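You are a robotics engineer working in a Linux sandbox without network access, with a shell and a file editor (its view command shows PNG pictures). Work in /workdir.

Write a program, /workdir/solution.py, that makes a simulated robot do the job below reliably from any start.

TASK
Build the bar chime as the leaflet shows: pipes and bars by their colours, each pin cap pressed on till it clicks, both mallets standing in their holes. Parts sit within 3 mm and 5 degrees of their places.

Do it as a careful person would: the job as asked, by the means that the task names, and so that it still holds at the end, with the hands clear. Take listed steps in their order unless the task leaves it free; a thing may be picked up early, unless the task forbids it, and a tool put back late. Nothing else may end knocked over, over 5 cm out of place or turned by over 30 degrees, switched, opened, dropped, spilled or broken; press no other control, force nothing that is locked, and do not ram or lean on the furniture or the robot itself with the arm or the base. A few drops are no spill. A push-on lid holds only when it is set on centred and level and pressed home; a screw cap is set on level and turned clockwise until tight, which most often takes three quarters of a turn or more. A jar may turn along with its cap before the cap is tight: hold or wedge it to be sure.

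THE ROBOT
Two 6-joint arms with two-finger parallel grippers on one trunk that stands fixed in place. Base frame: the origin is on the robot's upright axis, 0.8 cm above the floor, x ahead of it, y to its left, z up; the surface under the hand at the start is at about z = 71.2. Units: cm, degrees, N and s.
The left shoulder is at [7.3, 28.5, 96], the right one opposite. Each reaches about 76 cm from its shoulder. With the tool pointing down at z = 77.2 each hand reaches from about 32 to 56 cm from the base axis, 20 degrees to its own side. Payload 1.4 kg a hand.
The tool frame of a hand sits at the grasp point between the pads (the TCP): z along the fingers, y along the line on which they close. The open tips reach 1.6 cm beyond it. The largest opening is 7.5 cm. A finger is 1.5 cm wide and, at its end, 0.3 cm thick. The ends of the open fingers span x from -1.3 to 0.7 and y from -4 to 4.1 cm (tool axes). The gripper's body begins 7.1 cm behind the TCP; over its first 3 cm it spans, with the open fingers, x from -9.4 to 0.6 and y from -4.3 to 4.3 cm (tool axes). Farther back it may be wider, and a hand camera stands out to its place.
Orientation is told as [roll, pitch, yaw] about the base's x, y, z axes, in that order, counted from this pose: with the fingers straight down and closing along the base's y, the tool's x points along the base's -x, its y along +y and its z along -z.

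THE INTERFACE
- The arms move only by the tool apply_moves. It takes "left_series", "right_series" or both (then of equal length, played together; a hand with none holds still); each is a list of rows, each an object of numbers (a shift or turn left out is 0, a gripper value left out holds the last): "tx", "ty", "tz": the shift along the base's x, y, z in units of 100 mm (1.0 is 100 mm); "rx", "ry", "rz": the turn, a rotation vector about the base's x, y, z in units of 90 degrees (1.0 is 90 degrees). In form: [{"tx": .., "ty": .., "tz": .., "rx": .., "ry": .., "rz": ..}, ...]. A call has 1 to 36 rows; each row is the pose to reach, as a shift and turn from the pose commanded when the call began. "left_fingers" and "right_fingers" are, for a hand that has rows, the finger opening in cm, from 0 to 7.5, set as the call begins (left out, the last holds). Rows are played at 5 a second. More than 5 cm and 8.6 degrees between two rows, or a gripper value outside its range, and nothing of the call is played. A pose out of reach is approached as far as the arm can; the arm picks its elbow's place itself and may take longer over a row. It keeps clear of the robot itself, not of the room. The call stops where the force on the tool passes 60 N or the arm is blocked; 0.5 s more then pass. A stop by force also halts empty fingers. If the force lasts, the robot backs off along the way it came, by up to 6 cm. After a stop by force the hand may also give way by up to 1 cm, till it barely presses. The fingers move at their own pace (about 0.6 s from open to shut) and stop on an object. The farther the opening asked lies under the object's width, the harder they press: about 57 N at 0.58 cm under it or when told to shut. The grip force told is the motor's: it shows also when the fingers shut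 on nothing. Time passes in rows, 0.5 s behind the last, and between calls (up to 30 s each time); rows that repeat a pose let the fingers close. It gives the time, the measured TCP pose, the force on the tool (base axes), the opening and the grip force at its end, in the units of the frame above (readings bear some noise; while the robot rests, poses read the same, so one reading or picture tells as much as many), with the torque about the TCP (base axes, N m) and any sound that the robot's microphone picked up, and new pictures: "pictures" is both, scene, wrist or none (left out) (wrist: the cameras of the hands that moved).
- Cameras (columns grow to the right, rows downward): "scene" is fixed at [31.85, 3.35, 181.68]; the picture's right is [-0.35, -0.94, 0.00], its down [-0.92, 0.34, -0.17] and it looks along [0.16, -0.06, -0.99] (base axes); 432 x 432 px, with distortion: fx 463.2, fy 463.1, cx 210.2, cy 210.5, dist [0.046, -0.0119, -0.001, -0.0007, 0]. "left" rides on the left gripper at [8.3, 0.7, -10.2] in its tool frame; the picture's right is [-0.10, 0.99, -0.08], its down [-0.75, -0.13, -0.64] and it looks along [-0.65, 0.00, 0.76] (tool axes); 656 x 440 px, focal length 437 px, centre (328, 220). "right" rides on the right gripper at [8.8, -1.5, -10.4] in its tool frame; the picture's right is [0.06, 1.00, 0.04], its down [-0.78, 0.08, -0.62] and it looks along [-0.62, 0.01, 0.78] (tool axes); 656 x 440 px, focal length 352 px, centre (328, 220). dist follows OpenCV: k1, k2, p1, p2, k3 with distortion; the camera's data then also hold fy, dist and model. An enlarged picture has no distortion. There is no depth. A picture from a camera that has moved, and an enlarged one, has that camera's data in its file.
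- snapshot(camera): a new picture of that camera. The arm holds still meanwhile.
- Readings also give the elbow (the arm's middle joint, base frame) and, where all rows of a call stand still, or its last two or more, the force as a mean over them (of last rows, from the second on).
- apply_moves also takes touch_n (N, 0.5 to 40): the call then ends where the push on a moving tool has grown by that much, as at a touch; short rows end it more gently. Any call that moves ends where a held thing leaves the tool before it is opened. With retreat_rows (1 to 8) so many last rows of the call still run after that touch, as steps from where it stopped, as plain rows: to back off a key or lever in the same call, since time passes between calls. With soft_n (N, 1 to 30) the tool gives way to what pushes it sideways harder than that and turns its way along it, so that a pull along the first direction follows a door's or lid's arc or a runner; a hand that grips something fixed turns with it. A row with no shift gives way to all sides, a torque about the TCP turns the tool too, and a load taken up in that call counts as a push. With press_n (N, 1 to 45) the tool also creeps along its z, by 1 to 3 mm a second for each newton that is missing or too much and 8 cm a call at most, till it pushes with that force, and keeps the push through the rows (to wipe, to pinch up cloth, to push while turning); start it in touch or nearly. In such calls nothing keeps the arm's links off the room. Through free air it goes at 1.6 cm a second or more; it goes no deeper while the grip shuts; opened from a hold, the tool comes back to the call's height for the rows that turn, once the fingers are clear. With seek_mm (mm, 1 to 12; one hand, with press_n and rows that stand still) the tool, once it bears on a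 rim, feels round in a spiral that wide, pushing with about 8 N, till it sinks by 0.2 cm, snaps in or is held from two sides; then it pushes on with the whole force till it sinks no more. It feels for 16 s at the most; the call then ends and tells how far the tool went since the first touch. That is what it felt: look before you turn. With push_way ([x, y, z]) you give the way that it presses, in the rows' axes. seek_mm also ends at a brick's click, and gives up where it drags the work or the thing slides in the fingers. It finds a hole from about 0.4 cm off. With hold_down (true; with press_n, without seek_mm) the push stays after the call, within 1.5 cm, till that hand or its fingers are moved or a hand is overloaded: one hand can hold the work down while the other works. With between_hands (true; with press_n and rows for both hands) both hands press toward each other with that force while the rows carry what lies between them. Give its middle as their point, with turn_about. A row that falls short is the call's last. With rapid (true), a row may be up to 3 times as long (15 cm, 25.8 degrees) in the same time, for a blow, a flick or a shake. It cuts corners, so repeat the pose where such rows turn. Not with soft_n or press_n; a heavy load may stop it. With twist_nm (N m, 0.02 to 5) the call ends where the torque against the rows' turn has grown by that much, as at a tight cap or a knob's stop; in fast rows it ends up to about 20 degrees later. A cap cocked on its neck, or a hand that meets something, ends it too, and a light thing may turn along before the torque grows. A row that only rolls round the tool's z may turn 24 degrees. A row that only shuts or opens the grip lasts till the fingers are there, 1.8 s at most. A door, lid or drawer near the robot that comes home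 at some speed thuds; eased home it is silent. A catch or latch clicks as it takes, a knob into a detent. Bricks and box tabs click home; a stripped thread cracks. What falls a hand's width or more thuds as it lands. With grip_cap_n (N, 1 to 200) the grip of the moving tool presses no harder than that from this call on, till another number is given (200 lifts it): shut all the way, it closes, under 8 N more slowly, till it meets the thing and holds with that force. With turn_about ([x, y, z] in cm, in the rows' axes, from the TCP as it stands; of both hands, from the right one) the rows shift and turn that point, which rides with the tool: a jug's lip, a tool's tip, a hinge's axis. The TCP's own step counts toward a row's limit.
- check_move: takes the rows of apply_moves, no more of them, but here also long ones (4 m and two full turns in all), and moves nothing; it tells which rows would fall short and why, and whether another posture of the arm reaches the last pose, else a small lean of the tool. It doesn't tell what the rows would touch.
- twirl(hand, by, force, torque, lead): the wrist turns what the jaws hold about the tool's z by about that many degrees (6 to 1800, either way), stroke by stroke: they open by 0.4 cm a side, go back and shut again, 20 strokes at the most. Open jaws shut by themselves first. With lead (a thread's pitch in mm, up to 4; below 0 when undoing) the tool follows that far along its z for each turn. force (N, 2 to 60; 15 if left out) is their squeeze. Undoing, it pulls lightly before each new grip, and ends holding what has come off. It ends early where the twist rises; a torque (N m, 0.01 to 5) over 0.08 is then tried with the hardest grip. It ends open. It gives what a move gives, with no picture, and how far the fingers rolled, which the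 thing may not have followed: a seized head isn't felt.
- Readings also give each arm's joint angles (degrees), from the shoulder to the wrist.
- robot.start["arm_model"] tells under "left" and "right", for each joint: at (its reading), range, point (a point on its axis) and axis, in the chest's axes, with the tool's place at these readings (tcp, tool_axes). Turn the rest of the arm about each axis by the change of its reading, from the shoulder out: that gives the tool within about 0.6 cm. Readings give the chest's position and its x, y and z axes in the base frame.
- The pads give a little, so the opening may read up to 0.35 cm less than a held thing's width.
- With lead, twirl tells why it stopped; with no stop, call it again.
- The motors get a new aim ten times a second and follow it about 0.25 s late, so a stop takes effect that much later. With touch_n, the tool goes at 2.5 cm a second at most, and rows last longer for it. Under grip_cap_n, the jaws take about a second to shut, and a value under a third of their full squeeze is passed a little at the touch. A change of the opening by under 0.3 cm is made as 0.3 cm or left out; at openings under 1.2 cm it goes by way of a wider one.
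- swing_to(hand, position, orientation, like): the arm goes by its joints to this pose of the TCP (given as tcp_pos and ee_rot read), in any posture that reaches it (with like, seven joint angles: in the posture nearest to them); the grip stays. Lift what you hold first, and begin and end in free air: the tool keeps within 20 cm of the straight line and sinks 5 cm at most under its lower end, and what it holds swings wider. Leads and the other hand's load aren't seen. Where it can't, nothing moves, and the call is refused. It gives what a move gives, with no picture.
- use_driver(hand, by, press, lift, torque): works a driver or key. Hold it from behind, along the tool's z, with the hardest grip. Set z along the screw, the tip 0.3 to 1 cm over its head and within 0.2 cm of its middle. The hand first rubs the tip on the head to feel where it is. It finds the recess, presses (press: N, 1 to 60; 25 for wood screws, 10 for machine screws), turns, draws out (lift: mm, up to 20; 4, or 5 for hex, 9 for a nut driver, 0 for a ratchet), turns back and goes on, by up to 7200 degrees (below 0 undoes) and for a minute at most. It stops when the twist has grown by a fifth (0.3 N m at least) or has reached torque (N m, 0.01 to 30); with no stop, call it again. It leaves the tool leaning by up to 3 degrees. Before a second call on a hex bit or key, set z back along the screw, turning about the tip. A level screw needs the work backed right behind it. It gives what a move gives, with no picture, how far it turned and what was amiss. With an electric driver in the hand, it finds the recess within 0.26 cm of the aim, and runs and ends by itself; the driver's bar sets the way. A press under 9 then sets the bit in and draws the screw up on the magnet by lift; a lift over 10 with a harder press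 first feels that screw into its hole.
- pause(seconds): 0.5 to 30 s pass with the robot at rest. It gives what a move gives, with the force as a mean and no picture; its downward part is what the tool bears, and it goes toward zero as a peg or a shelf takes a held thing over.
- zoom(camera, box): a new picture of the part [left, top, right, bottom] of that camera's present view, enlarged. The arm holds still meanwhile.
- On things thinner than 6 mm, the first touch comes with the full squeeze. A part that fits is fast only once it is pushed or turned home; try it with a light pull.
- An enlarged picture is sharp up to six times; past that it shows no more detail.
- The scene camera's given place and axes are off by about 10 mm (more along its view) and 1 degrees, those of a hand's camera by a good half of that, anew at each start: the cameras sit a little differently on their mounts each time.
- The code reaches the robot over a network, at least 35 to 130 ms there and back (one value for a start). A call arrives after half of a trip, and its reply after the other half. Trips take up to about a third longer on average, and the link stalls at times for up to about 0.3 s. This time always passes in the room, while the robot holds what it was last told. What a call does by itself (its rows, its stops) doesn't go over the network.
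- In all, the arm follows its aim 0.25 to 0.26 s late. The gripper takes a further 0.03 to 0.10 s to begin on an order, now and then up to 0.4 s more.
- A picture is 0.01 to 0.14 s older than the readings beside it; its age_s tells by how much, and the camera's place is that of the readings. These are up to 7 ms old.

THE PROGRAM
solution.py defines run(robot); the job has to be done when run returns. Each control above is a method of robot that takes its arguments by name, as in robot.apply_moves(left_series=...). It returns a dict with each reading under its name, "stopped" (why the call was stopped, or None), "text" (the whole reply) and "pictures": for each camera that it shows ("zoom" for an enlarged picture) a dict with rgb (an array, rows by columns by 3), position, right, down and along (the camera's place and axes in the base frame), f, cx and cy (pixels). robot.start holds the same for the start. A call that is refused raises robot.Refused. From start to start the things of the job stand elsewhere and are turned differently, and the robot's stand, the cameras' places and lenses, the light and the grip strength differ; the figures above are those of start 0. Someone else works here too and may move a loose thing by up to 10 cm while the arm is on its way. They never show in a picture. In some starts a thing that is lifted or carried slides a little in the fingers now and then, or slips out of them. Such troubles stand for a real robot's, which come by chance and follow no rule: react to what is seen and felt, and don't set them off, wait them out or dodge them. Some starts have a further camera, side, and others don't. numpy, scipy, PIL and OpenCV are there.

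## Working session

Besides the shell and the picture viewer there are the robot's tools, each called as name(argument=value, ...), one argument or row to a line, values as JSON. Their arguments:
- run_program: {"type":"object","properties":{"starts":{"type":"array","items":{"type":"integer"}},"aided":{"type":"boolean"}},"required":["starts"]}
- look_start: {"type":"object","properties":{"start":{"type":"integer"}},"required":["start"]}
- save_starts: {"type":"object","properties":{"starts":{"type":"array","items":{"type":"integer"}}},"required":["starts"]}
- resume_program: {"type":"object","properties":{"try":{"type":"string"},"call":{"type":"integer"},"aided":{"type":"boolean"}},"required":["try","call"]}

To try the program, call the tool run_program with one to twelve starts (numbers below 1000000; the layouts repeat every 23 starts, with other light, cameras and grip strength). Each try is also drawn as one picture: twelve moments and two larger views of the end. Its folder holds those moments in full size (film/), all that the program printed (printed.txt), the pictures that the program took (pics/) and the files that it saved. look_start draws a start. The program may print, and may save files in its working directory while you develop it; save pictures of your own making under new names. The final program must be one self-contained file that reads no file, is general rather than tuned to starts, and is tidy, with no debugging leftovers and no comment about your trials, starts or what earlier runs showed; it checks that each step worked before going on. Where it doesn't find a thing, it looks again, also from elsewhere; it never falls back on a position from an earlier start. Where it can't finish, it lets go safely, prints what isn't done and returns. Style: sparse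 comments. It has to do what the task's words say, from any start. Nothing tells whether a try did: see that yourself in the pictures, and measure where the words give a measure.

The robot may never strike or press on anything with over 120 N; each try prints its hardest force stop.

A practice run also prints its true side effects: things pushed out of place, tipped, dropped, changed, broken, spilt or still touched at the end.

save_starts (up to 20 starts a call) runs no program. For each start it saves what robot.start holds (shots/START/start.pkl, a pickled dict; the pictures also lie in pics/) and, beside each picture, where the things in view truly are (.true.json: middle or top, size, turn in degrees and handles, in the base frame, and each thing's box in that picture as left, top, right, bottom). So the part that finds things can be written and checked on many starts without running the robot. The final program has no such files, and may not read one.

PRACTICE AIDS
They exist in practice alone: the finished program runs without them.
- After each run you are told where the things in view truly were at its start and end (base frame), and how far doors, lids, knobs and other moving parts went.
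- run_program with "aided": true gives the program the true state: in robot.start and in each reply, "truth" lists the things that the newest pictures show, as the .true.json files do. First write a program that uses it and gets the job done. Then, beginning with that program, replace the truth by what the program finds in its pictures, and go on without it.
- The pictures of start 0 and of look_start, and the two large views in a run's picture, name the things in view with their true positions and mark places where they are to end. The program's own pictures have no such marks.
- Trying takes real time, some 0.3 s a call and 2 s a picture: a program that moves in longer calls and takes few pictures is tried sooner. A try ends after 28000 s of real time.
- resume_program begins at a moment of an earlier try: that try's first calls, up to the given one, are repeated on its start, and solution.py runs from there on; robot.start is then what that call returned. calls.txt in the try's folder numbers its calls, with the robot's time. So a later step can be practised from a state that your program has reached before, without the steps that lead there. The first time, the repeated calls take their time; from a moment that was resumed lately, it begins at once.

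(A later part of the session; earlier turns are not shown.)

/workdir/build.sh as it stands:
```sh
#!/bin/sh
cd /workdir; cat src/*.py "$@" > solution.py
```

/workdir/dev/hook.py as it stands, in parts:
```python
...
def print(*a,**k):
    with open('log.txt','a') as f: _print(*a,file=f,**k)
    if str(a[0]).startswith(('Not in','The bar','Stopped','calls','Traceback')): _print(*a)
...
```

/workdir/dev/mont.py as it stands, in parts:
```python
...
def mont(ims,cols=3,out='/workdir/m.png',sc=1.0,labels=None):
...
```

```bash
cd /workdir; for s in 144 30; do grep ADJ runs/046_start$s/log.txt | head -9 | sed 's/array//g'; done; grep -h "EVENT\|Looking" runs/046_*/log.txt; ./build.sh; awk 'length>120' solution.py; python -m pyflakes solution.py 2>&1 | head; grep -n "print(\|open(\|pickle\|import " solution.py; sed -n 1,30p solution.py; cp -r src dev/src_047
```

```text
ADJ 7 1 [-0.4  -3.73  0.61  0.98] 1.048 [([ 33.,  28., 105.]), ([ 24., -39., 105.])]
ADJ 10 2 [-0.79 -4.48  0.78 -1.78] 1.042 [([24., 11., 94.]), ([ 24., -39., 105.])]
ADJ 13 3 [-1.26 -4.3   0.94 -1.08] 1.033 [([24., 41., 92.]), ([ 24., -39., 105.])]
ADJ 16 4 [-1.43 -4.36  1.12 -1.28] 1.029 [([30., 20., 92.]), ([ 24., -39., 105.])]
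ADJ 19 5 [-1.71 -4.49  1.29 -1.56] 1.021 [([43., 39., 92.]), ([ 24., -39., 105.])]
ADJ 22 6 [-1.88 -4.45  1.3  -1.55] 1.017 [([45., 19., 94.]), ([ 24., -39., 105.])]
ADJ 25 7 [-1.91 -4.45  1.37 -1.52] 1.016 [([31., 28., 92.]), ([ 24., -39., 105.])]
ADJ 25 7 [-1.92 -4.46  1.58 -1.13] 1.024 [([31., 28., 92.]), ([ 24., -39., 105.])]
ADJ 29 8 [-2.01 -4.34  1.53 -0.97] 1.024 [([ 23.,  40., 105.]), ([34., 15., 93.])]
ADJ 7 1 [ 2.    0.27  0.31 -0.04] 1.046 [([ 33.,  26., 105.]), ([ 24., -20., 105.])]
ADJ 10 2 [1.27 0.63 1.07 0.24] 1.033 [([23., 46., 94.]), ([ 24., -20., 105.])]
ADJ 13 3 [0.43 0.9  1.75 0.36] 1.013 [([39.,  4., 92.]), ([ 24., -20., 105.])]
ADJ 16 4 [0.44 0.93 1.76 0.38] 1.013 [([32., 15., 93.]), ([ 24., -20., 105.])]
ADJ 19 5 [0.24 0.74 1.91 0.22] 1.007 [([44., 45., 93.]), ([ 24., -20., 105.])]
ADJ 22 6 [-0.36  0.88  2.16  0.3 ] 0.996 [([50., 32., 97.]), ([ 24., -20., 105.])]
ADJ 25 7 [-0.31  0.78  2.12  0.19] 0.996 [([34., 31., 93.]), ([ 24., -20., 105.])]
ADJ 25 7 [-0.17  0.63  0.35 -0.42] 1.046 [([34., 31., 93.]), ([ 24., -20., 105.])]
ADJ 29 8 [ 0.33  0.7   0.32 -0.39] 1.046 [([ 24.,  40., 105.]), ([37., 16., 90.])]
python3.13: No module named pyflakes
6:import functools
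7:import itertools
8:from collections import namedtuple
9:from contextlib import suppress
11:import cv2
12:import numpy as np
13:from scipy.linalg import block_diag
14:from scipy.optimize import least_squares, linear_sum_assignment
15:from scipy.sparse.csgraph import dijkstra
16:from scipy.spatial import ConvexHull
17:from scipy.spatial.distance import cdist
18:from scipy.spatial.transform import Rotation
2073:                print(f"Looking again: {trouble}.")
2102:            print(f"Looking again: {trouble}.")
2107:        print(f"Stopped: {trouble}.")
2110:    print("Not in place: " + ", ".join(left) + "." if left else "The bar chime is built.")
"""Builds the bar chime in the leaflet's order: pipes, bars, pin caps, mallets.

Models of the kit are fitted to the edges in the pictures. The frame serves to calibrate arms and cameras;
while one hand fits a part, the other watches from the side. Lengths are in cm, angles in degrees.
"""
import functools
import itertools
from collections import namedtuple
from contextlib import suppress

import cv2
import numpy as np
from scipy.linalg import block_diag
from scipy.optimize import least_squares, linear_sum_assignment
from scipy.sparse.csgraph import dijkstra
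from scipy.spatial import ConvexHull
from scipy.spatial.distance import cdist
from scipy.spatial.transform import Rotation

UP = np.array([0.0, 0.0, 1.0])
BACKDROP = (170, 170, 175)
DIM = 12.0


# ---------------------------------------------------------------- geometry

def unit(v):
    v = np.asarray(v, float)
    return v / np.maximum(np.linalg.norm(v, axis=-1, keepdims=True), 1e-12)
```

```bash
cd /workdir; python - <<'E'
import ast,re
s=open('solution.py').read(); t=ast.parse(s)
names=[n.name for n in ast.walk(t) if isinstance(n,(ast.FunctionDef,ast.ClassDef))]
for n in t.body:
    if isinstance(n,ast.Assign):
        names+=[x.id for tg in n.targets for x in ast.walk(tg) if isinstance(x,ast.Name)]
    if isinstance(n,(ast.Import,ast.ImportFrom)): names+=[a.asname or a.name for a in n.names]
print([n for n in set(names) if len(re.findall(r'\b'+n+r'\b',s))<2])
E
grep -n "#" solution.py | cut -c1-150
```

```text
[]
25:# ---------------------------------------------------------------- geometry
82:# ---------------------------------------------------------------- pictures
177:# ---------------------------------------------------------------- shapes
361:        self.stress = np.eye(3) - 0.25 * hued[chosen, None, None]  # between two hues, shadows count for little
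387:        agree[self.grey] = np.maximum(agree[self.grey], 0.6)  # grey on grey may be lighter or darker
461:        if getattr(things[0], "is_round", False):  # its spin doesn't show, so it is held
518:# ---------------------------------------------------------------- the kit (cm, at scale 1)
535:ROUGH_DECK_Z = 80.6  # table, mat and frame; the hands' cameras measure it
743:# ---------------------------------------------------------------- the arms
749:GIVE = 32.8 / np.array([80, 80, 80, 11, 10, 10])  # (180 / pi)^2 / 100 over each joint's stiffness (N m / rad)
751:# How the biases (six joint zeros and a shift ahead) vary together: the fingertips stay about where they are read.
754:# Sections of a finger: z, its front and back edge (x), its inner and outer face (y).
1004:# ---------------------------------------------------------------- what lies where
1150:            if isinstance(part, Bar):  # only the ends and holes tell the bars apart
1152:            if isinstance(part, Pipe):  # the edges of a shiny tube are faint
1337:# ---------------------------------------------------------------- planning
1348:        self.margin = 2.0  # till the arms are calibrated
1591:# ---------------------------------------------------------------- looking
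1804:        if found and isinstance(part, Pipe):  # any pipe would fit the hole
1830:        # a mere speck of the frame is too easily mistaken
1861:# ---------------------------------------------------------------- the job
1910:        depth = unit((point - (observer.T @ observer.mount)[:3, 3]) * [1, 1, 0])  # the way that is seen least well
1918:                arm.glide(pose(-skid) @ raised(T, end - 0.4), 0.3)  # frees a part wedged against the far side
1975:            arm.press(home, arm.hold[:3, 3], [24 if home[2, 2] < -0.6 else 10])  # a level hand drags the board along
1981:        elif isinstance(part, Mallet):  # setting one may tip the other
```

run_program(
  starts=[18,19,20,21,22,35,36,37,38,39],
)

```text
start 18: the program ran to its end; ended at 1479 s after 718 calls; force stops 0; side effects: none; picture: runs/047_start18/film.png
truly, at the start (base frame, cm): red collared pipe middle [54.2, -23.5, 76.0], turned 27.0 degrees; red tone bar middle [35.5, 38.4, 73.7], turned -81.0 degrees; orange collared pipe middle [42.2, -23.3, 75.5], turned 10.0 degrees; orange tone bar middle [33.7, 49.2, 73.7], turned -81.0 degrees; yellow collared pipe middle [47.6, -16.3, 75.2], turned -105.0 degrees; yellow tone bar middle [36.4, 32.9, 73.7], turned -81.0 degrees; green collared pipe middle [51.4, -2.3, 74.7], turned -169.0 degrees; green tone bar middle [34.6, 43.8, 73.7], turned -81.0 degrees; blue collared pipe middle [41.0, -8.6, 74.4], turned -128.0 degrees; blue tone bar middle [36.9, 13.2, 73.7], turned -161.0 degrees; purple collared pipe middle [42.2, -15.9, 74.0], turned -11.0 degrees; purple tone bar middle [32.9, 12.0, 73.7], turned -165.0 degrees; chime mallet middle [55.7, -8.1, 80.9], turned -81.0 degrees; chime mallet middle [57.2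, -16.6, 80.9], turned -81.0 degrees; pin cap middle [28.4, -5.0, 71.7], turned 98.0 degrees; pin cap middle [32.2, -8.6, 71.7], turned 68.0 degrees
truly, at the end (base frame, cm): red collared pipe middle [51.1, 25.5, 77.6], turned 120.0 degrees; red tone bar middle [51.0, 25.5, 82.0], turned -81.0 degrees; orange collared pipe middle [51.7, 21.4, 78.0], turned 20.0 degrees; orange tone bar middle [51.7, 21.4, 82.0], turned -81.0 degrees; yellow collared pipe middle [52.5, 17.4, 78.4], turned -110.0 degrees; yellow tone bar middle [52.4, 17.5, 82.0], turned -80.0 degrees; green collared pipe middle [53.1, 13.4, 78.9], turned -175.0 degrees; green tone bar middle [53.2, 13.4, 82.0], turned -80.0 degrees; blue collared pipe middle [53.8, 9.4, 79.1], turned -133.0 degrees; blue tone bar middle [53.8, 9.4, 82.0], turned -80.0 degrees; purple collared pipe middle [54.4, 5.4, 79.5], turned -15.0 degrees; purple tone bar middle [54.4, 5.3, 82.0], turned -80.0 degrees; chime mallet middle [55.5, 29.5, 85.8], turned -50.0 degrees; chime mallet middle [59.7, 2.9, 85.8], turned -65.0 degrees; pin cap middle [46.0, 24.6, 83.1], turned 154.0 degrees; pin cap middle [46.9, 20.6, 83.1], turned -114.0 degrees
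Looking again: the pin cap is not where it was.
The bar chime is built.

start 19: the program ran to its end; ended at 1286 s after 615 calls; force stops 0; side effects: none; picture: runs/047_start19/film.png
truly, at the start (base frame, cm): red collared pipe middle [45.0, -31.7, 78.0], turned 100.0 degrees; red tone bar middle [47.4, 22.1, 75.6], turned -102.0 degrees; orange collared pipe middle [40.3, -28.9, 77.6], turned 53.0 degrees; orange tone bar middle [49.8, 33.1, 75.6], turned -102.0 degrees; yellow collared pipe middle [33.1, -35.0, 77.2], turned -151.0 degrees; yellow tone bar middle [46.3, 16.5, 75.6], turned -102.0 degrees; green collared pipe middle [44.5, -44.7, 76.7], turned -141.0 degrees; green tone bar middle [48.6, 27.6, 75.6], turned -102.0 degrees; blue collared pipe middle [34.9, -26.4, 76.4], turned 31.0 degrees; blue tone bar middle [39.9, -2.8, 75.6], turned 168.0 degrees; purple collared pipe middle [41.2, -38.1, 76.0], turned 17.0 degrees; purple tone bar middle [35.8, -2.3, 75.6], turned -14.0 degrees; chime mallet middle [49.5, -30.2, 83.1], turned -102.0 degrees; chime mallet middle [47.7, -38.8, 83.1], turned -102.0 degrees; pin cap middle [32.6, -11.5, 75.0], turned 122.0 degrees; pin cap middle [27.4, -18.9, 73.6], turned 51.0 degrees
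truly, at the end (base frame, cm): red collared pipe middle [57.6, 3.7, 79.7], turned 134.0 degrees; red tone bar middle [57.5, 3.9, 84.2], turned -102.0 degrees; orange collared pipe middle [56.7, -0.3, 80.1], turned 85.0 degrees; orange tone bar middle [56.7, -0.2, 84.2], turned -102.0 degrees; yellow collared pipe middle [55.9, -4.4, 80.5], turned -73.0 degrees; yellow tone bar middle [55.8, -4.4, 84.2], turned -102.0 degrees; green collared pipe middle [55.0, -8.5, 81.0], turned -123.0 degrees; green tone bar middle [54.9, -8.4, 84.2], turned -102.0 degrees; blue collared pipe middle [54.1, -12.7, 81.3], turned 85.0 degrees; blue tone bar middle [54.1, -12.7, 84.2], turned 79.0 degrees; purple collared pipe middle [53.2, -16.7, 81.7], turned 66.0 degrees; purple tone bar middle [53.2, -16.8, 84.2], turned -102.0 degrees; chime mallet middle [63.2, 6.0, 88.2], turned -71.0 degrees; chime mallet middle [57.6, -21.1, 88.2], turned -88.0 degrees; pin cap middle [52.3, 4.9, 85.4], turned 155.0 degrees; pin cap middle [51.8, 0.8, 85.4], turned -154.0 degrees
The bar chime is built.

start 20: the program ran to its end; ended at 1288 s after 642 calls; force stops 0; side effects: none; picture: runs/047_start20/film.png
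truly, at the start (base frame, cm): red collared pipe middle [50.7, -10.3, 76.5], turned 7.0 degrees; red tone bar middle [32.4, 34.3, 74.1], turned -75.0 degrees; orange collared pipe middle [46.6, -10.1, 76.0], turned -132.0 degrees; orange tone bar middle [29.5, 44.9, 74.1], turned -75.0 degrees; yellow collared pipe middle [53.7, -24.7, 75.7], turned 169.0 degrees; yellow tone bar middle [33.8, 29.0, 74.1], turned -75.0 degrees; green collared pipe middle [53.6, -18.6, 75.2], turned 153.0 degrees; green tone bar middle [30.9, 39.6, 74.1], turned -75.0 degrees; blue collared pipe middle [44.3, -16.0, 74.9], turned -81.0 degrees; blue tone bar middle [37.4, 10.0, 74.1], turned -170.0 degrees; purple collared pipe middle [45.1, -21.3, 74.5], turned -18.0 degrees; purple tone bar middle [33.0, 8.0, 74.1], turned 15.0 degrees; chime mallet middle [57.1, -10.1, 81.4], turned -75.0 degrees; chime mallet middle [59.3, -18.4, 81.4], turned -75.0 degrees; pin cap middle [37.6, -5.6, 73.5], turned -110.0 degrees; pin cap middle [32.3, -13.5, 72.1], turned -124.0 degrees
truly, at the end (base frame, cm): red collared pipe middle [49.2, 22.9, 78.1], turned 21.0 degrees; red tone bar middle [49.2, 23.0, 82.5], turned -75.0 degrees; orange collared pipe middle [50.2, 19.0, 78.5], turned -131.0 degrees; orange tone bar middle [50.4, 18.9, 82.5], turned -75.0 degrees; yellow collared pipe middle [51.4, 15.0, 78.9], turned -128.0 degrees; yellow tone bar middle [48.6, 20.4, 82.8], turned -75.0 degrees; green collared pipe middle [52.4, 11.1, 79.4], turned -145.0 degrees; green tone bar middle [30.9, 39.6, 74.1], turned -75.0 degrees; blue collared pipe middle [53.4, 7.1, 79.7], turned -80.0 degrees; blue tone bar middle [37.4, 10.0, 74.1], turned -170.0 degrees; purple collared pipe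 middle [54.5, 3.2, 80.0], turned 27.0 degrees; purple tone bar middle [33.0, 8.0, 74.1], turned 15.0 degrees; chime mallet middle [57.2, -10.5, 81.4], turned -75.0 degrees; chime mallet middle [59.3, -18.4, 81.4], turned -75.0 degrees; pin cap middle [37.6, -5.6, 73.5], turned -110.0 degrees; pin cap middle [32.3, -13.5, 72.1], turned -124.0 degrees
Looking again: left arm: stopped in row 6 (left hand): the held thing left the tool; the commanded pose is now the measured one.
Looking again: left arm: stopped in row 13 (left hand): the held thing left the tool; the commanded pose is now the measured one.
Looking again: no grip reaches the yellow bar.
Looking again: no grip reaches the yellow bar.
Looking again: no grip reaches the yellow bar.
Looking again: no grip reaches the yellow bar.
Looking again: left arm: held back.
Looking again: right arm: held back.
Looking again: left arm: held back.
Looking again: no grip reaches the yellow bar.
Looking again: right arm: held back.
Looking again: the yellow bar is not where it was.
Looking again: left arm: held back.
Looking again: the yellow bar is not where it was.
Stopped: the yellow bar can't be fitted.
Not in place: yellow bar, green bar, blue bar, purple bar, pin cap, pin cap, pin cap, pin cap, pin cap, pin cap, mallet, mallet.

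start 21: the program ran to its end; ended at 1346 s after 684 calls; force stops 0; side effects: none; picture: runs/047_start21/film.png
truly, at the start (base frame, cm): red collared pipe middle [52.3, -13.3, 77.9], turned -100.0 degrees; red tone bar middle [33.1, 39.7, 75.6], turned -77.0 degrees; orange collared pipe middle [43.4, -10.5, 77.5], turned -129.0 degrees; orange tone bar middle [30.6, 50.4, 75.6], turned -77.0 degrees; yellow collared pipe middle [51.2, -21.0, 77.1], turned -4.0 degrees; yellow tone bar middle [34.4, 34.4, 75.6], turned -77.0 degrees; green collared pipe middle [49.9, -9.5, 76.6], turned 58.0 degrees; green tone bar middle [31.9, 45.1, 75.6], turned -77.0 degrees; blue collared pipe middle [46.1, -17.3, 76.4], turned -54.0 degrees; blue tone bar middle [38.6, 14.8, 75.6], turned -167.0 degrees; purple collared pipe middle [40.6, -6.5, 76.0], turned 115.0 degrees; purple tone bar middle [32.2, 12.8, 75.6], turned 3.0 degrees; chime mallet middle [56.8, -5.5, 82.8], turned -82.0 degrees; chime mallet middle [58.8, -13.8, 82.8], turned -77.0 degrees; pin cap middle [30.1, 0.7, 73.6], turned -14.0 degrees; pin cap middle [29.5, -11.7, 73.6], turned 169.0 degrees
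truly, at the end (base frame, cm): red collared pipe middle [49.6, 27.9, 79.5], turned -56.0 degrees; red tone bar middle [49.6, 27.9, 83.9], turned -77.0 degrees; orange collared pipe middle [50.6, 23.9, 80.0], turned -116.0 degrees; orange tone bar middle [50.5, 23.8, 83.9], turned -77.0 degrees; yellow collared pipe middle [51.5, 20.0, 80.3], turned -26.0 degrees; yellow tone bar middle [51.5, 20.0, 83.9], turned -76.0 degrees; green collared pipe middle [52.4, 16.0, 80.8], turned 51.0 degrees; green tone bar middle [52.5, 16.1, 83.9], turned -77.0 degrees; blue collared pipe middle [53.5, 12.0, 81.1], turned -65.0 degrees; blue tone bar middle [53.4, 12.0, 83.9], turned 104.0 degrees; purple collared pipe middle [54.4, 8.1, 81.5], turned 112.0 degrees; purple tone bar middle [54.3, 7.9, 83.9], turned 103.0 degrees; chime mallet middle [53.7, 32.3, 87.8], turned -50.0 degrees; chime mallet middle [59.9, 6.0, 87.8], turned -61.0 degrees; pin cap middle [44.5, 26.7, 85.1], turned 60.0 degrees; pin cap middle [47.0, 18.9, 85.1], turned -148.0 degrees
Looking again: left arm: stopped in row 6 (left hand): the held thing left the tool; the commanded pose is now the measured one.
Looking again: left arm: stopped in row 4 (left hand): the held thing left the tool; the commanded pose is now the measured one.
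The bar chime is built.

start 22: the program ran to its end; ended at 1802 s after 897 calls; force stops 0; side effects: none; picture: runs/047_start22/film.png
truly, at the start (base frame, cm): red collared pipe middle [53.1, -14.4, 77.4], turned -143.0 degrees; red tone bar middle [22.0, 41.8, 75.2], turned -60.0 degrees; orange collared pipe middle [55.8, -9.4, 77.0], turned -158.0 degrees; orange tone bar middle [16.6, 51.1, 75.2], turned -60.0 degrees; yellow collared pipe middle [53.8, 2.4, 76.6], turned 178.0 degrees; yellow tone bar middle [24.7, 37.1, 75.2], turned -60.0 degrees; green collared pipe middle [53.3, -5.6, 76.2], turned -160.0 degrees; green tone bar middle [19.3, 46.4, 75.2], turned -60.0 degrees; blue collared pipe middle [47.6, -5.0, 75.9], turned -175.0 degrees; blue tone bar middle [30.7, 16.4, 75.2], turned 25.0 degrees; purple collared pipe middle [40.9, 2.4, 75.5], turned 78.0 degrees; purple tone bar middle [36.0, 19.9, 75.2], turned 33.0 degrees; chime mallet middle [56.9, 6.0, 82.3], turned -60.0 degrees; chime mallet middle [61.1, -1.3, 82.3], turned -60.0 degrees; pin cap middle [27.9, 4.3, 73.2], turned -51.0 degrees; pin cap middle [33.5, -0.1, 73.2], turned -107.0 degrees
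truly, at the end (base frame, cm): red collared pipe middle [40.8, 35.3, 79.0], turned -97.0 degrees; red tone bar middle [40.9, 35.3, 83.4], turned -60.0 degrees; orange collared pipe middle [42.8, 31.8, 79.4], turned -142.0 degrees; orange tone bar middle [42.9, 31.8, 83.4], turned -60.0 degrees; yellow collared pipe middle [44.8, 28.3, 79.8], turned 148.0 degrees; yellow tone bar middle [45.0, 28.3, 83.4], turned -60.0 degrees; green collared pipe middle [46.8, 24.9, 80.3], turned -161.0 degrees; green tone bar middle [46.9, 24.9, 83.4], turned -60.0 degrees; blue collared pipe middle [48.8, 21.5, 80.6], turned -160.0 degrees; blue tone bar middle [48.8, 21.3, 83.4], turned 120.0 degrees; purple collared pipe middle [50.8, 17.9, 80.9], turned 93.0 degrees; purple tone bar middle [50.9, 18.0, 83.4], turned 120.0 degrees; chime mallet middle [43.3, 40.5, 87.1], turned -14.0 degrees; chime mallet middle [56.7, 17.5, 87.1], turned -45.0 degrees; pin cap middle [36.4, 32.7, 84.5], turned -11.0 degrees; pin cap middle [38.6, 29.4, 84.5], turned 25.0 degrees
Looking again: a mallet doesn't stand upright.
The bar chime is built.

start 35: the program ran to its end; ended at 1511 s after 712 calls; force stops 0; side effects: none; picture: runs/047_start35/film.png
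truly, at the start (base frame, cm): red collared pipe middle [49.1, -11.8, 76.8], turned -131.0 degrees; red tone bar middle [35.6, 39.5, 74.4], turned -83.0 degrees; orange collared pipe middle [48.5, -21.2, 76.4], turned 92.0 degrees; orange tone bar middle [34.2, 50.5, 74.4], turned -83.0 degrees; yellow collared pipe middle [40.6, -22.2, 76.0], turned 3.0 degrees; yellow tone bar middle [36.3, 33.9, 74.4], turned -83.0 degrees; green collared pipe middle [47.0, -15.4, 75.5], turned -147.0 degrees; green tone bar middle [34.9, 45.0, 74.4], turned -83.0 degrees; blue collared pipe middle [39.2, -13.9, 75.2], turned -25.0 degrees; blue tone bar middle [38.4, 13.7, 74.4], turned -173.0 degrees; purple collared pipe middle [38.2, -3.7, 74.8], turned 35.0 degrees; purple tone bar middle [33.2, 12.0, 74.4], turned 7.0 degrees; chime mallet middle [54.3, -8.5, 81.8], turned -83.0 degrees; chime mallet middle [55.4, -17.1, 81.8], turned -83.0 degrees; pin cap middle [32.1, 0.7, 73.8], turned 16.0 degrees; pin cap middle [29.3, -3.3, 72.4], turned -6.0 degrees
truly, at the end (base frame, cm): red collared pipe middle [50.9, 25.8, 78.4], turned -111.0 degrees; red tone bar middle [50.8, 25.7, 82.9], turned -83.0 degrees; orange collared pipe middle [51.4, 21.7, 78.9], turned 99.0 degrees; orange tone bar middle [51.5, 21.6, 82.9], turned -83.0 degrees; yellow collared pipe middle [51.9, 17.6, 79.2], turned 10.0 degrees; yellow tone bar middle [51.9, 17.5, 82.9], turned -83.0 degrees; green collared pipe middle [52.4, 13.5, 79.7], turned -144.0 degrees; green tone bar middle [52.5, 13.5, 82.9], turned -83.0 degrees; blue collared pipe middle [52.9, 9.3, 80.0], turned -2.0 degrees; blue tone bar middle [52.9, 9.4, 82.9], turned 97.0 degrees; purple tone bar middle [53.4, 5.2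, 82.9], turned 97.0 degrees; chime mallet middle [55.3, 29.5, 86.8], turned -38.0 degrees; chime mallet middle [58.8, 2.5, 86.8], turned -67.0 degrees; pin cap middle [45.7, 25.1, 84.0], turned 68.0 degrees; pin cap middle [46.5, 21.0, 84.0], turned -14.0 degrees; pin cap middle [48.2, 12.9, 84.0], turned -124.0 degrees
The bar chime is built.

start 36: the program ran to its end; ended at 1675 s after 824 calls; force stops 0; side effects: none; picture: runs/047_start36/film.png
truly, at the start (base frame, cm): red collared pipe middle [42.7, -22.9, 76.3], turned 61.0 degrees; red tone bar middle [36.7, 36.6, 74.0], turned -82.0 degrees; orange collared pipe middle [47.4, -18.1, 75.9], turned 88.0 degrees; orange tone bar middle [35.2, 47.5, 74.0], turned -82.0 degrees; yellow collared pipe middle [42.4, -13.2, 75.5], turned 132.0 degrees; yellow tone bar middle [37.4, 31.2, 74.0], turned -82.0 degrees; green collared pipe middle [49.3, -23.6, 75.1], turned 90.0 degrees; green tone bar middle [35.9, 42.0, 74.0], turned -82.0 degrees; blue collared pipe middle [50.0, -10.9, 74.8], turned 45.0 degrees; blue tone bar middle [39.7, 11.5, 74.0], turned -172.0 degrees; purple collared pipe middle [44.5, -7.0, 74.4], turned -110.0 degrees; purple tone bar middle [35.0, 10.8, 74.0], turned -165.0 degrees; chime mallet middle [55.5, -10.1, 81.2], turned -82.0 degrees; chime mallet middle [58.2, -18.1, 81.2], turned 139.0 degrees; pin cap middle [34.5, 1.0, 73.4], turned 27.0 degrees; pin cap middle [32.0, -7.4, 72.0], turned -117.0 degrees
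truly, at the end (base frame, cm): red collared pipe middle [51.8, 23.4, 77.9], turned 114.0 degrees; red tone bar middle [51.7, 23.3, 82.3], turned -82.0 degrees; orange collared pipe middle [52.4, 19.4, 78.3], turned 81.0 degrees; orange tone bar middle [52.3, 19.5, 82.3], turned -82.0 degrees; yellow collared pipe middle [52.9, 15.3, 78.7], turned 141.0 degrees; yellow tone bar middle [52.8, 15.3, 82.3], turned -82.0 degrees; green collared pipe middle [53.4, 11.4, 79.2], turned 157.0 degrees; green tone bar middle [53.5, 11.3, 82.3], turned -82.0 degrees; blue collared pipe middle [54.0, 7.3, 79.5], turned -6.0 degrees; blue tone bar middle [54.0, 7.3, 82.3], turned 98.0 degrees; purple collared pipe middle [54.6, 3.3, 79.9], turned -116.0 degrees; purple tone bar middle [54.5, 3.2, 82.3], turned -82.0 degrees; chime mallet middle [56.2, 27.2, 86.1], turned -51.0 degrees; chime mallet middle [59.8, 0.8, 86.1], turned 149.0 degrees; pin cap middle [46.7, 22.7, 83.4], turned 66.0 degrees; pin cap middle [47.5, 18.7, 83.4], turned 27.0 degrees
Looking again: a mallet doesn't stand upright.
The bar chime is built.

start 37: the program ran to its end; ended at 1456 s after 679 calls; force stops 0; side effects: none; picture: runs/047_start37/film.png
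truly, at the start (base frame, cm): red collared pipe middle [45.0, -26.1, 77.9], turned 57.0 degrees; red tone bar middle [31.4, 34.8, 75.5], turned -78.0 degrees; orange collared pipe middle [42.7, -12.0, 77.5], turned 28.0 degrees; orange tone bar middle [28.9, 46.1, 75.5], turned -78.0 degrees; yellow collared pipe middle [50.4, -19.6, 77.1], turned -52.0 degrees; yellow tone bar middle [32.6, 29.2, 75.5], turned -78.0 degrees; green collared pipe middle [48.9, -28.6, 76.6], turned -151.0 degrees; green tone bar middle [30.2, 40.5, 75.5], turned -78.0 degrees; blue collared pipe middle [47.7, -10.4, 76.3], turned 43.0 degrees; blue tone bar middle [35.2, 9.5, 75.5], turned -165.0 degrees; purple collared pipe middle [41.8, -16.5, 75.9], turned 17.0 degrees; purple tone bar middle [30.8, 7.2, 75.5], turned -168.0 degrees; chime mallet middle [55.2, -12.9, 83.1], turned -78.0 degrees; chime mallet middle [57.1, -21.7, 83.1], turned -78.0 degrees; pin cap middle [29.1, -8.1, 73.4], turned 146.0 degrees; pin cap middle [29.0, -14.0, 73.4], turned -162.0 degrees
truly, at the end (base frame, cm): red collared pipe middle [48.4, 22.2, 79.6], turned 102.0 degrees; red tone bar middle [48.4, 22.1, 84.3], turned -78.0 degrees; orange collared pipe middle [49.4, 17.9, 80.1], turned 40.0 degrees; orange tone bar middle [49.4, 17.9, 84.3], turned -78.0 degrees; yellow collared pipe middle [50.3, 13.7, 80.5], turned -9.0 degrees; yellow tone bar middle [50.2, 13.6, 84.3], turned -78.0 degrees; green collared pipe middle [51.3, 9.5, 81.0], turned -95.0 degrees; green tone bar middle [51.2, 9.5, 84.3], turned -78.0 degrees; blue collared pipe middle [52.1, 5.4, 81.3], turned 56.0 degrees; blue tone bar middle [52.1, 5.3, 84.3], turned -78.0 degrees; purple collared pipe middle [53.0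, 1.2, 81.7], turned 44.0 degrees; purple tone bar middle [53.0, 1.1, 84.3], turned 102.0 degrees; chime mallet middle [52.8, 26.5, 88.3], turned -34.0 degrees; chime mallet middle [58.9, -1.0, 88.3], turned -62.0 degrees; pin cap middle [43.1, 20.9, 85.5], turned -67.0 degrees; pin cap middle [44.3, 16.8, 85.5], turned -103.0 degrees
The bar chime is built.

start 38: the program ran to its end; ended at 1389 s after 685 calls; force stops 0; side effects: none; picture: runs/047_start38/film.png
truly, at the start (base frame, cm): red collared pipe middle [56.5, -15.5, 77.2], turned -177.0 degrees; red tone bar middle [33.6, 41.5, 74.9], turned -76.0 degrees; orange collared pipe middle [49.0, -9.7, 76.8], turned -40.0 degrees; orange tone bar middle [31.0, 52.0, 74.9], turned -76.0 degrees; yellow collared pipe middle [42.8, -10.1, 76.4], turned 64.0 degrees; yellow tone bar middle [34.9, 36.3, 74.9], turned -76.0 degrees; green collared pipe middle [49.1, -5.4, 76.0], turned -28.0 degrees; green tone bar middle [32.3, 46.7, 74.9], turned -76.0 degrees; blue collared pipe middle [43.4, -1.7, 75.7], turned -53.0 degrees; blue tone bar middle [34.7, 15.9, 74.9], turned 10.0 degrees; purple collared pipe middle [41.2, -15.6, 75.3], turned 43.0 degrees; purple tone bar middle [40.0, 17.2, 74.9], turned 18.0 degrees; chime mallet middle [56.7, -2.5, 82.0], turned -76.0 degrees; chime mallet middle [58.6, -10.3, 82.0], turned -76.0 degrees; pin cap middle [29.8, -1.2, 73.0], turned -98.0 degrees; pin cap middle [37.7, -6.2, 74.3], turned 140.0 degrees
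truly, at the end (base frame, cm): red collared pipe middle [49.7, 30.1, 78.8], turned -133.0 degrees; red tone bar middle [49.6, 30.0, 83.1], turned -76.0 degrees; orange collared pipe middle [50.6, 26.2, 79.2], turned -44.0 degrees; orange tone bar middle [50.6, 26.2, 83.1], turned -76.0 degrees; yellow collared pipe middle [51.6, 22.3, 79.6], turned 64.0 degrees; yellow tone bar middle [51.6, 22.4, 83.1], turned -76.0 degrees; green collared pipe middle [52.6, 18.5, 80.0], turned -14.0 degrees; green tone bar middle [52.6, 18.4, 83.1], turned -76.0 degrees; blue tone bar middle [53.5, 14.5, 83.1], turned 104.0 degrees; purple collared pipe middle [54.4, 10.8, 80.7], turned 59.0 degrees; purple tone bar middle [54.5, 10.6, 83.1], turned 104.0 degrees; chime mallet middle [53.6, 34.3, 86.8], turned -46.0 degrees; chime mallet middle [59.8, 8.8, 86.8], turned -49.0 degrees; pin cap middle [44.7, 28.8, 84.2], turned -40.0 degrees; pin cap middle [46.0, 25.0, 84.2], turned -177.0 degrees; pin cap middle [48.5, 17.4, 84.2], turned 104.0 degrees
The bar chime is built.

start 39: the program ran to its end; ended at 1632 s after 798 calls; force stops 0; side effects: none; picture: runs/047_start39/film.png
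truly, at the start (base frame, cm): red collared pipe middle [45.9, -31.4, 76.8], turned -72.0 degrees; red tone bar middle [37.4, 28.9, 74.5], turned -80.0 degrees; orange collared pipe middle [42.7, -24.9, 76.4], turned 62.0 degrees; orange tone bar middle [35.5, 39.7, 74.5], turned -80.0 degrees; yellow collared pipe middle [44.1, -19.4, 76.0], turned -55.0 degrees; yellow tone bar middle [38.3, 23.5, 74.5], turned -80.0 degrees; green collared pipe middle [50.9, -13.5, 75.5], turned 130.0 degrees; green tone bar middle [36.4, 34.3, 74.5], turned -80.0 degrees; blue collared pipe middle [50.6, -30.5, 75.2], turned 21.0 degrees; blue tone bar middle [35.5, 2.9, 74.5], turned -170.0 degrees; purple collared pipe middle [53.9, -21.9, 74.9], turned -172.0 degrees; purple tone bar middle [39.9, 4.3, 74.5], turned -175.0 degrees; chime mallet middle [57.6, -17.3, 81.7], turned -80.0 degrees; chime mallet middle [59.0, -25.6, 81.7], turned -80.0 degrees; pin cap middle [34.4, -7.4, 73.8], turned 146.0 degrees; pin cap middle [31.7, -18.2, 72.5], turned 73.0 degrees
truly, at the end (base frame, cm): red collared pipe middle [52.9, 16.1, 78.4], turned -33.0 degrees; red tone bar middle [52.8, 16.0, 82.8], turned -81.0 degrees; orange collared pipe middle [53.6, 12.2, 78.8], turned 102.0 degrees; orange tone bar middle [53.5, 12.2, 82.8], turned -80.0 degrees; yellow collared pipe middle [54.3, 8.1, 79.2], turned -59.0 degrees; yellow tone bar middle [54.2, 8.0, 82.8], turned -81.0 degrees; green collared pipe middle [54.9, 4.1, 79.7], turned -175.0 degrees; green tone bar middle [54.8, 4.2, 82.8], turned -80.0 degrees; blue collared pipe middle [55.7, 0.1, 79.9], turned 78.0 degrees; blue tone bar middle [55.6, 0.2, 82.8], turned 100.0 degrees; purple collared pipe middle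 [56.2, -3.9, 80.3], turned -149.0 degrees; purple tone bar middle [56.2, -3.9, 82.8], turned 100.0 degrees; chime mallet middle [57.1, 20.2, 86.6], turned -51.0 degrees; chime mallet middle [61.6, -6.3, 86.6], turned -66.0 degrees; pin cap middle [47.8, 15.2, 83.9], turned -178.0 degrees; pin cap middle [49.7, 7.3, 83.9], turned 113.0 degrees
Looking again: the blue pipe is not where it was.
The bar chime is built.
```

```bash
cd /workdir; cd dev; cat > w11.py <<'E'
"""stdin: tag | pipes xy x6 | bars xy x6 | mallets xy x2 | caps xy.. | start bars (red, orange, yellow, green) xy"""
import sys,numpy as np
np.set_printoptions(precision=2,suppress=True,linewidth=190)
PX=np.array((5.259,4.968,4.680,4.316,4.054,3.736)); y=1j*(2.5-np.arange(6))*4.1; H=np.array([4.935+13.535j,4.935-13.535j])
for l in sys.stdin:
    t,*g=l.split('|'); p,b,m,k,r=[np.array(x.split(),float).reshape(-1,2)@[1,1j] for x in g]
    a,o=np.polyfit(y,b,1); near=lambda z,P:P[np.abs(z[:,None]-(o+a*P)).argmin(1)]
    yp,yk=near(p,y),near(k,y-PX)
    a,o=np.polyfit(np.r_[yp,y,yk,-13.34+28.44j],np.r_[p,b,k,r.mean()],1,w=np.r_[[1.3]*len(p),[1]*6,[1.5]*len(k),2.5])
    print(t,'s %.3f'%abs(a),'pipes',np.abs(p-o-a*yp).max().round(2),'bars',np.abs(b-o-a*y).max().round(2),'caps',np.abs(k-o-a*yk).max().round(2),'mallets',np.abs(m-o-a*H),'rail',np.round((r.mean()-o)/a,2),'yaw %.1f'%(np.degrees(np.angle(a))-90))
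E
python w11.py <<'E'
18|51.1 25.5 51.7 21.4 52.5 17.4 53.1 13.4 53.8 9.4 54.4 5.4|51.0 25.5 51.7 21.4 52.4 17.5 53.2 13.4 53.8 9.4 54.4 5.3|55.5 29.5 59.7 2.9|46.0 24.6 46.9 20.6|35.5 38.4 33.7 49.2 36.4 32.9 34.6 43.8
19|57.6 3.7 56.7 -0.3 55.9 -4.4 55.0 -8.5 54.1 -12.7 53.2 -16.7|57.5 3.9 56.7 -0.2 55.8 -4.4 54.9 -8.4 54.1 -12.7 53.2 -16.8|63.2 6.0 57.6 -21.1|52.3 4.9 51.8 0.8|47.4 22.1 49.8 33.1 46.3 16.5 48.6 27.6
21|49.6 27.9 50.6 23.9 51.5 20.0 52.4 16.0 53.5 12.0 54.4 8.1|49.6 27.9 50.5 23.8 51.5 20.0 52.5 16.1 53.4 12.0 54.3 7.9|53.7 32.3 59.9 6.0|44.5 26.7 47.0 18.9|33.1 39.7 30.6 50.4 34.4 34.4 31.9 45.1
22|40.8 35.3 42.8 31.8 44.8 28.3 46.8 24.9 48.8 21.5 50.8 17.9|40.9 35.3 42.9 31.8 45.0 28.3 46.9 24.9 48.8 21.3 50.9 18.0|43.3 40.5 56.7 17.5|36.4 32.7 38.6 29.4|22.0 41.8 16.6 51.1 24.7 37.1 19.3 46.4
35|50.9 25.8 51.4 21.7 51.9 17.6 52.4 13.5 52.9 9.3|50.8 25.7 51.5 21.6 51.9 17.5 52.5 13.5 52.9 9.4 53.4 5.2|55.3 29.5 58.8 2.5|45.7 25.1 46.5 21.0 48.2 12.9|35.6 39.5 34.2 50.5 36.3 33.9 34.9 45.0
36|51.8 23.4 52.4 19.4 52.9 15.3 53.4 11.4 54.0 7.3 54.6 3.3|51.7 23.3 52.3 19.5 52.8 15.3 53.5 11.3 54.0 7.3 54.5 3.2|56.2 27.2 59.8 0.8|46.7 22.7 47.5 18.7|36.7 36.6 35.2 47.5 37.4 31.2 35.9 42.0
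37|48.4 22.2 49.4 17.9 50.3 13.7 51.3 9.5 52.1 5.4 53.0 1.2|48.4 22.1 49.4 17.9 50.2 13.6 51.2 9.5 52.1 5.3 53.0 1.1|52.8 26.5 58.9 -1.0|43.1 20.9 44.3 16.8|31.4 34.8 28.9 46.1 32.6 29.2 30.2 40.5
38|49.7 30.1 50.6 26.2 51.6 22.3 52.6 18.5 54.4 10.8|49.6 30.0 50.6 26.2 51.6 22.4 52.6 18.4 53.5 14.5 54.5 10.6|53.6 34.3 59.8 8.8|44.7 28.8 46.0 25.0 48.5 17.4|33.6 41.5 31.0 52.0 34.9 36.3 32.3 46.7
39|52.9 16.1 53.6 12.2 54.3 8.1 54.9 4.1 55.7 0.1 56.2 -3.9|52.8 16.0 53.5 12.2 54.2 8.0 54.8 4.2 55.6 0.2 56.2 -3.9|57.1 20.2 61.6 -6.3|47.8 15.2 49.7 7.3|37.4 28.9 35.5 39.7 38.3 23.5 36.4 34.3
E
ls ../runs/047_start20 ../runs/047_start20/pics | head -20; head -3 ../runs/047_start20/calls.txt
```

```text
18 s 0.993 pipes 0.07 bars 0.1 caps 0.06 mallets [0.12 0.14] rail (-13.34+28.44j) yaw -80.5
19 s 1.024 pipes 0.11 bars 0.14 caps 0.09 mallets [0.05 0.11] rail (-13.35+28.43j) yaw -101.9
21 s 0.995 pipes 0.09 bars 0.17 caps 0.04 mallets [0.11 0.02] rail (-13.33+28.43j) yaw -76.5
22 s 0.976 pipes 0.09 bars 0.17 caps 0.04 mallets [0.09 0.12] rail (-13.35+28.43j) yaw -59.9
35 s 1.007 pipes 0.09 bars 0.11 caps 0.07 mallets [0.18 0.11] rail (-13.36+28.44j) yaw -82.8
36 s 0.987 pipes 0.08 bars 0.15 caps 0.07 mallets [0.05 0.04] rail (-13.34+28.42j) yaw -82.1
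37 s 1.045 pipes 0.13 bars 0.14 caps 0.02 mallets [0.06 0.13] rail (-13.34+28.43j) yaw -77.6
38 s 0.971 pipes 0.1 bars 0.13 caps 0.06 mallets [0.02 0.07] rail (-13.32+28.44j) yaw -76.2
39 s 0.987 pipes 0.11 bars 0.14 caps 0.04 mallets [0.11 0.04] rail (-13.34+28.44j) yaw -80.4
../runs/047_start20:
calls.txt
film
film.png
pics
printed.txt
solution.py

../runs/047_start20/pics:
000_left.json
000_left.png
000_right.json
000_right.png
000_scene.json
000_scene.png
000_side.json
000_side.png
004_scene.json
004_scene.png
005_zoom.json
1 2.6 s apply_moves
2 5.3 s apply_moves
3 5.4 s snapshot
```

View /workdir/runs/047_start20/film.png

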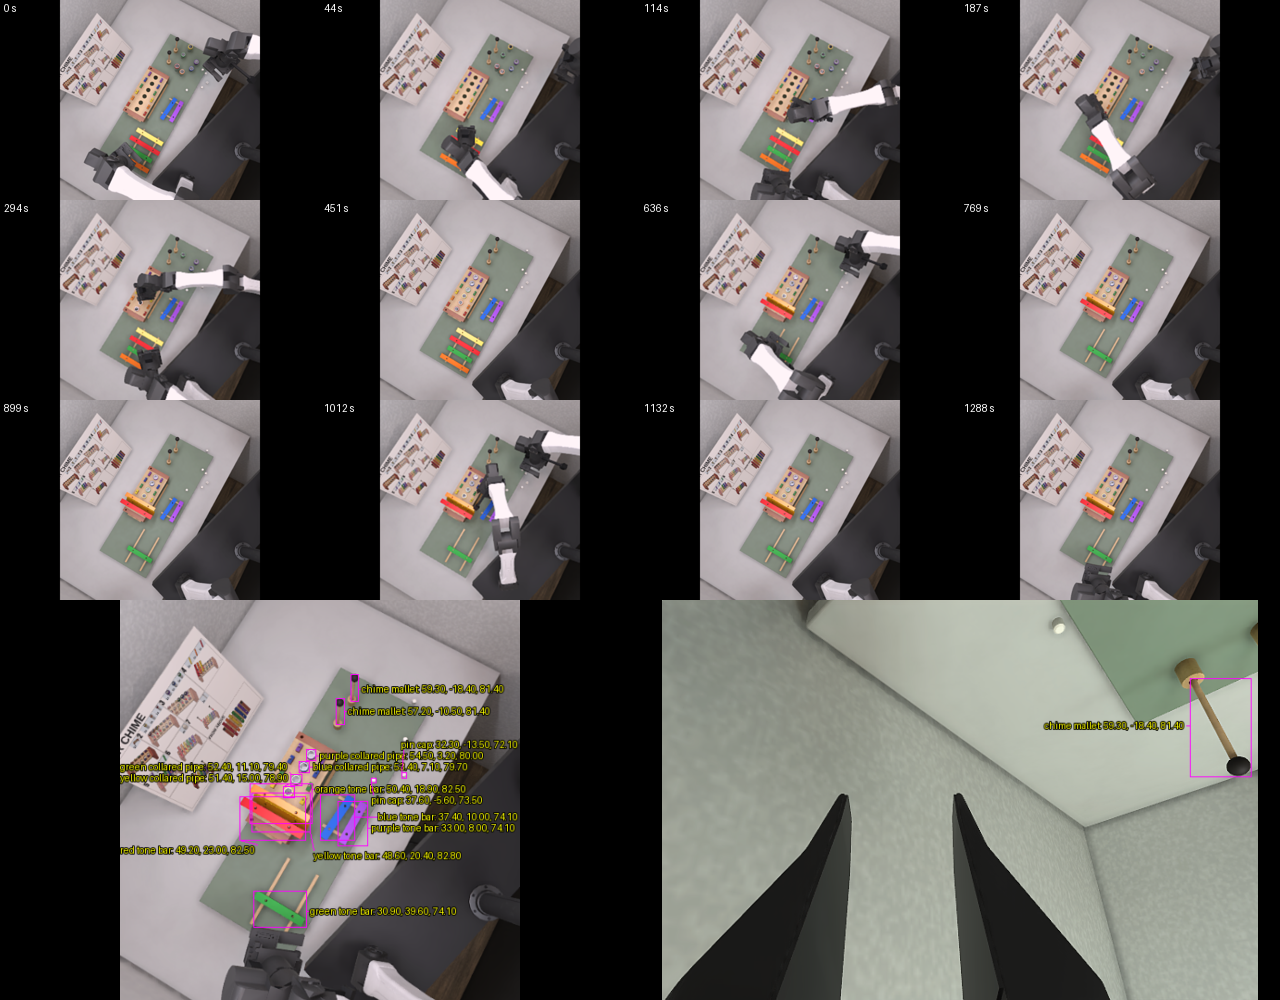

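```bash
cd /workdir/runs/047_start20; awk '$2>540 && $2<680' calls.txt | awk '{printf "%s:%s:%s ",$1,$2,substr($4,1,2)}'; echo; ls pics | grep png | awk -F_ '$1>235 && $1<330' | sed 's/.png//' | tr '\n' ' '; cat /workdir/dev/mont.py
```

```text
252:540.6:ap 253:542.0:ap 254:543.8:ap 255:543.8:sn 256:543.9:zo 257:548.6:ap 258:549.8:ap 259:549.9:sn 260:554.0:ap 261:556.7:ap 262:558.1:ap 263:560.0:ap 264:560.8:sw 265:561.9:ap 266:565.6:ap 267:569.7:ap 268:569.8:sn 269:569.9:zo 270:569.9:zo 271:570.0:zo 272:570.0:zo 273:570.1:zo 274:570.1:zo 275:570.2:zo 276:570.3:zo 277:570.3:zo 278:570.4:zo 279:570.5:zo 280:570.5:zo 281:580.3:ap 282:581.4:ap 283:581.5:sn 284:585.6:ap 285:588.4:ap 286:589.7:ap 287:591.5:ap 288:595.3:ap 289:596.0:sw 290:597.2:ap 291:602.1:ap 292:602.3:sn 293:602.3:zo 294:602.4:zo 295:602.5:zo 296:602.5:zo 297:602.6:zo 298:602.6:zo 299:602.7:zo 300:602.8:zo 301:602.8:zo 302:602.9:zo 303:603.0:zo 304:603.0:zo 305:612.5:ap 306:613.6:ap 307:613.7:sn 308:618.8:ap 309:620.0:ap 310:620.0:sn 311:627.9:ap 312:629.1:ap 313:629.1:sn 314:636.3:ap 315:637.5:ap 316:637.5:sn 317:642.7:ap 318:643.9:ap 319:643.9:sn 320:657.1:ap 321:659.8:ap 322:659.9:sn 323:659.9:zo 324:660.0:zo 325:660.0:zo 326:660.1:zo 327:660.2:zo 328:660.2:zo 329:660.3:zo 330:660.3:zo 331:660.4:zo 332:660.5:zo 333:660.7:zo 334:660.8:zo 335:669.0:ap 336:670.1:ap 337:670.2:sn 338:675.2:ap 339:676.4:ap 340:676.5:sn 
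236_zoom 237_zoom 238_zoom 239_zoom 240_zoom 241_zoom 242_zoom 243_zoom 244_zoom 245_zoom 246_zoom 247_zoom 250_left 260_left 261_zoom 264_left 265_zoom 270_left 271_zoom 274_left 284_left 285_zoom 288_left 289_zoom 293_left 294_zoom 297_left 307_scene 308_zoom 309_zoom 310_zoom 311_zoom 312_zoom 313_zoom 314_zoom 315_zoom 316_zoom 317_zoom 318_zoom 319_zoom 322_left import sys,pickle,numpy as np,cv2
from PIL import Image
def mont(ims,cols=3,out='/workdir/m.png',sc=1.0,labels=None):
    ims=[np.ascontiguousarray(i) for i in ims]
    if sc!=1: ims=[cv2.resize(i,None,fx=sc,fy=sc,interpolation=cv2.INTER_AREA if sc<1 else cv2.INTER_CUBIC) for i in ims]
    h=max(i.shape[0] for i in ims); w=max(i.shape[1] for i in ims)
    rows=(len(ims)+cols-1)//cols
    W=np.zeros((rows*h,cols*w,3),np.uint8)
    for k,i in enumerate(ims):
        if i.ndim==2: i=np.dstack([i]*3)
        i=i.copy()
        if labels: cv2.putText(i,str(labels[k]),(3,14),0,0.5,(255,255,0),1)
        W[k//cols*h:k//cols*h+i.shape[0],k%cols*w:k%cols*w+i.shape[1]]=i
    Image.fromarray(W).save(out)
if __name__=='__main__':
    L=pickle.load(open(sys.argv[1],'rb'))
    idx=eval(sys.argv[2]) if len(sys.argv)>2 else range(len(L))
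    mont([L[i]['pic']['rgb'] for i in idx],int(sys.argv[3]) if len(sys.argv)>3 else 3,sc=float(sys.argv[4]) if len(sys.argv)>4 else 1,labels=[f"{i} {L[i]['tag']}" for i in idx])
```

```bash
cd /workdir/dev; cat > pc.py <<'E'
"""pictures of a run by call number"""
import sys,glob,numpy as np,cv2
from PIL import Image
from mont import mont
def bycall(d):
    d='/workdir/runs/'+d; calls=[int(l.split()[0]) for l in open(d+'/calls.txt') if l.split()[-1] in('snapshot','zoom')]
    fs=sorted([f for f in glob.glob(d+'/pics/*.png') if not f.split('/')[-1].startswith('000')],key=lambda f:int(f.split('/')[-1].split('_')[0]))
    return dict(zip(calls[-len(fs):],fs))
if __name__=='__main__':
    P=bycall(sys.argv[1]); ks=[k for k in eval(sys.argv[2]) if k in P]
    mont([np.array(Image.open(P[k]).convert('RGB')) for k in ks],int(sys.argv[3]),sc=float(sys.argv[4]),labels=[f"{k} {P[k].split('_')[-1]}" for k in ks])
E
python - <<'E'
from pc import *
P=bycall('047_start20'); print([(k,f.split('_')[-1][0]) for k,f in P.items() if k>255 and 'zoom' not in f])
E
python pc.py 047_start20 "[259,283,297,298,300,301,307,310,313,316,319,337]" 4 0.7
```

```text
[(259, 'l'), (268, 's'), (283, 'l'), (292, 's'), (307, 'r'), (310, 'r'), (313, 'l'), (316, 'l'), (319, 'l'), (322, 's'), (337, 'r'), (340, 'r'), (343, 'l'), (346, 'l'), (349, 'l'), (352, 's'), (367, 'r'), (370, 'r'), (373, 'l'), (376, 's'), (391, 'r'), (394, 'r'), (397, 'l'), (400, 'l'), (403, 'l'), (406, 's'), (421, 'r'), (424, 'r'), (427, 'l'), (430, 'l'), (433, 'l'), (438, 's'), (453, 'r'), (456, 'r'), (459, 'l'), (465, 's'), (480, 'r'), (483, 'r'), (486, 'l'), (489, 'l'), (492, 'l'), (497, 's'), (512, 'r'), (515, 'r'), (518, 'l'), (521, 's'), (536, 'r'), (539, 'r'), (542, 'l'), (545, 'l'), (548, 'l'), (554, 's'), (569, 'r'), (572, 'r'),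 (575, 'l'), (578, 'l'), (581, 'l'), (584, 's'), (599, 'r'), (602, 'r'), (605, 'l'), (608, 'l'), (611, 'l'), (616, 's'), (631, 'r'), (634, 'r'), (637, 'l'), (641, 'r')]
```

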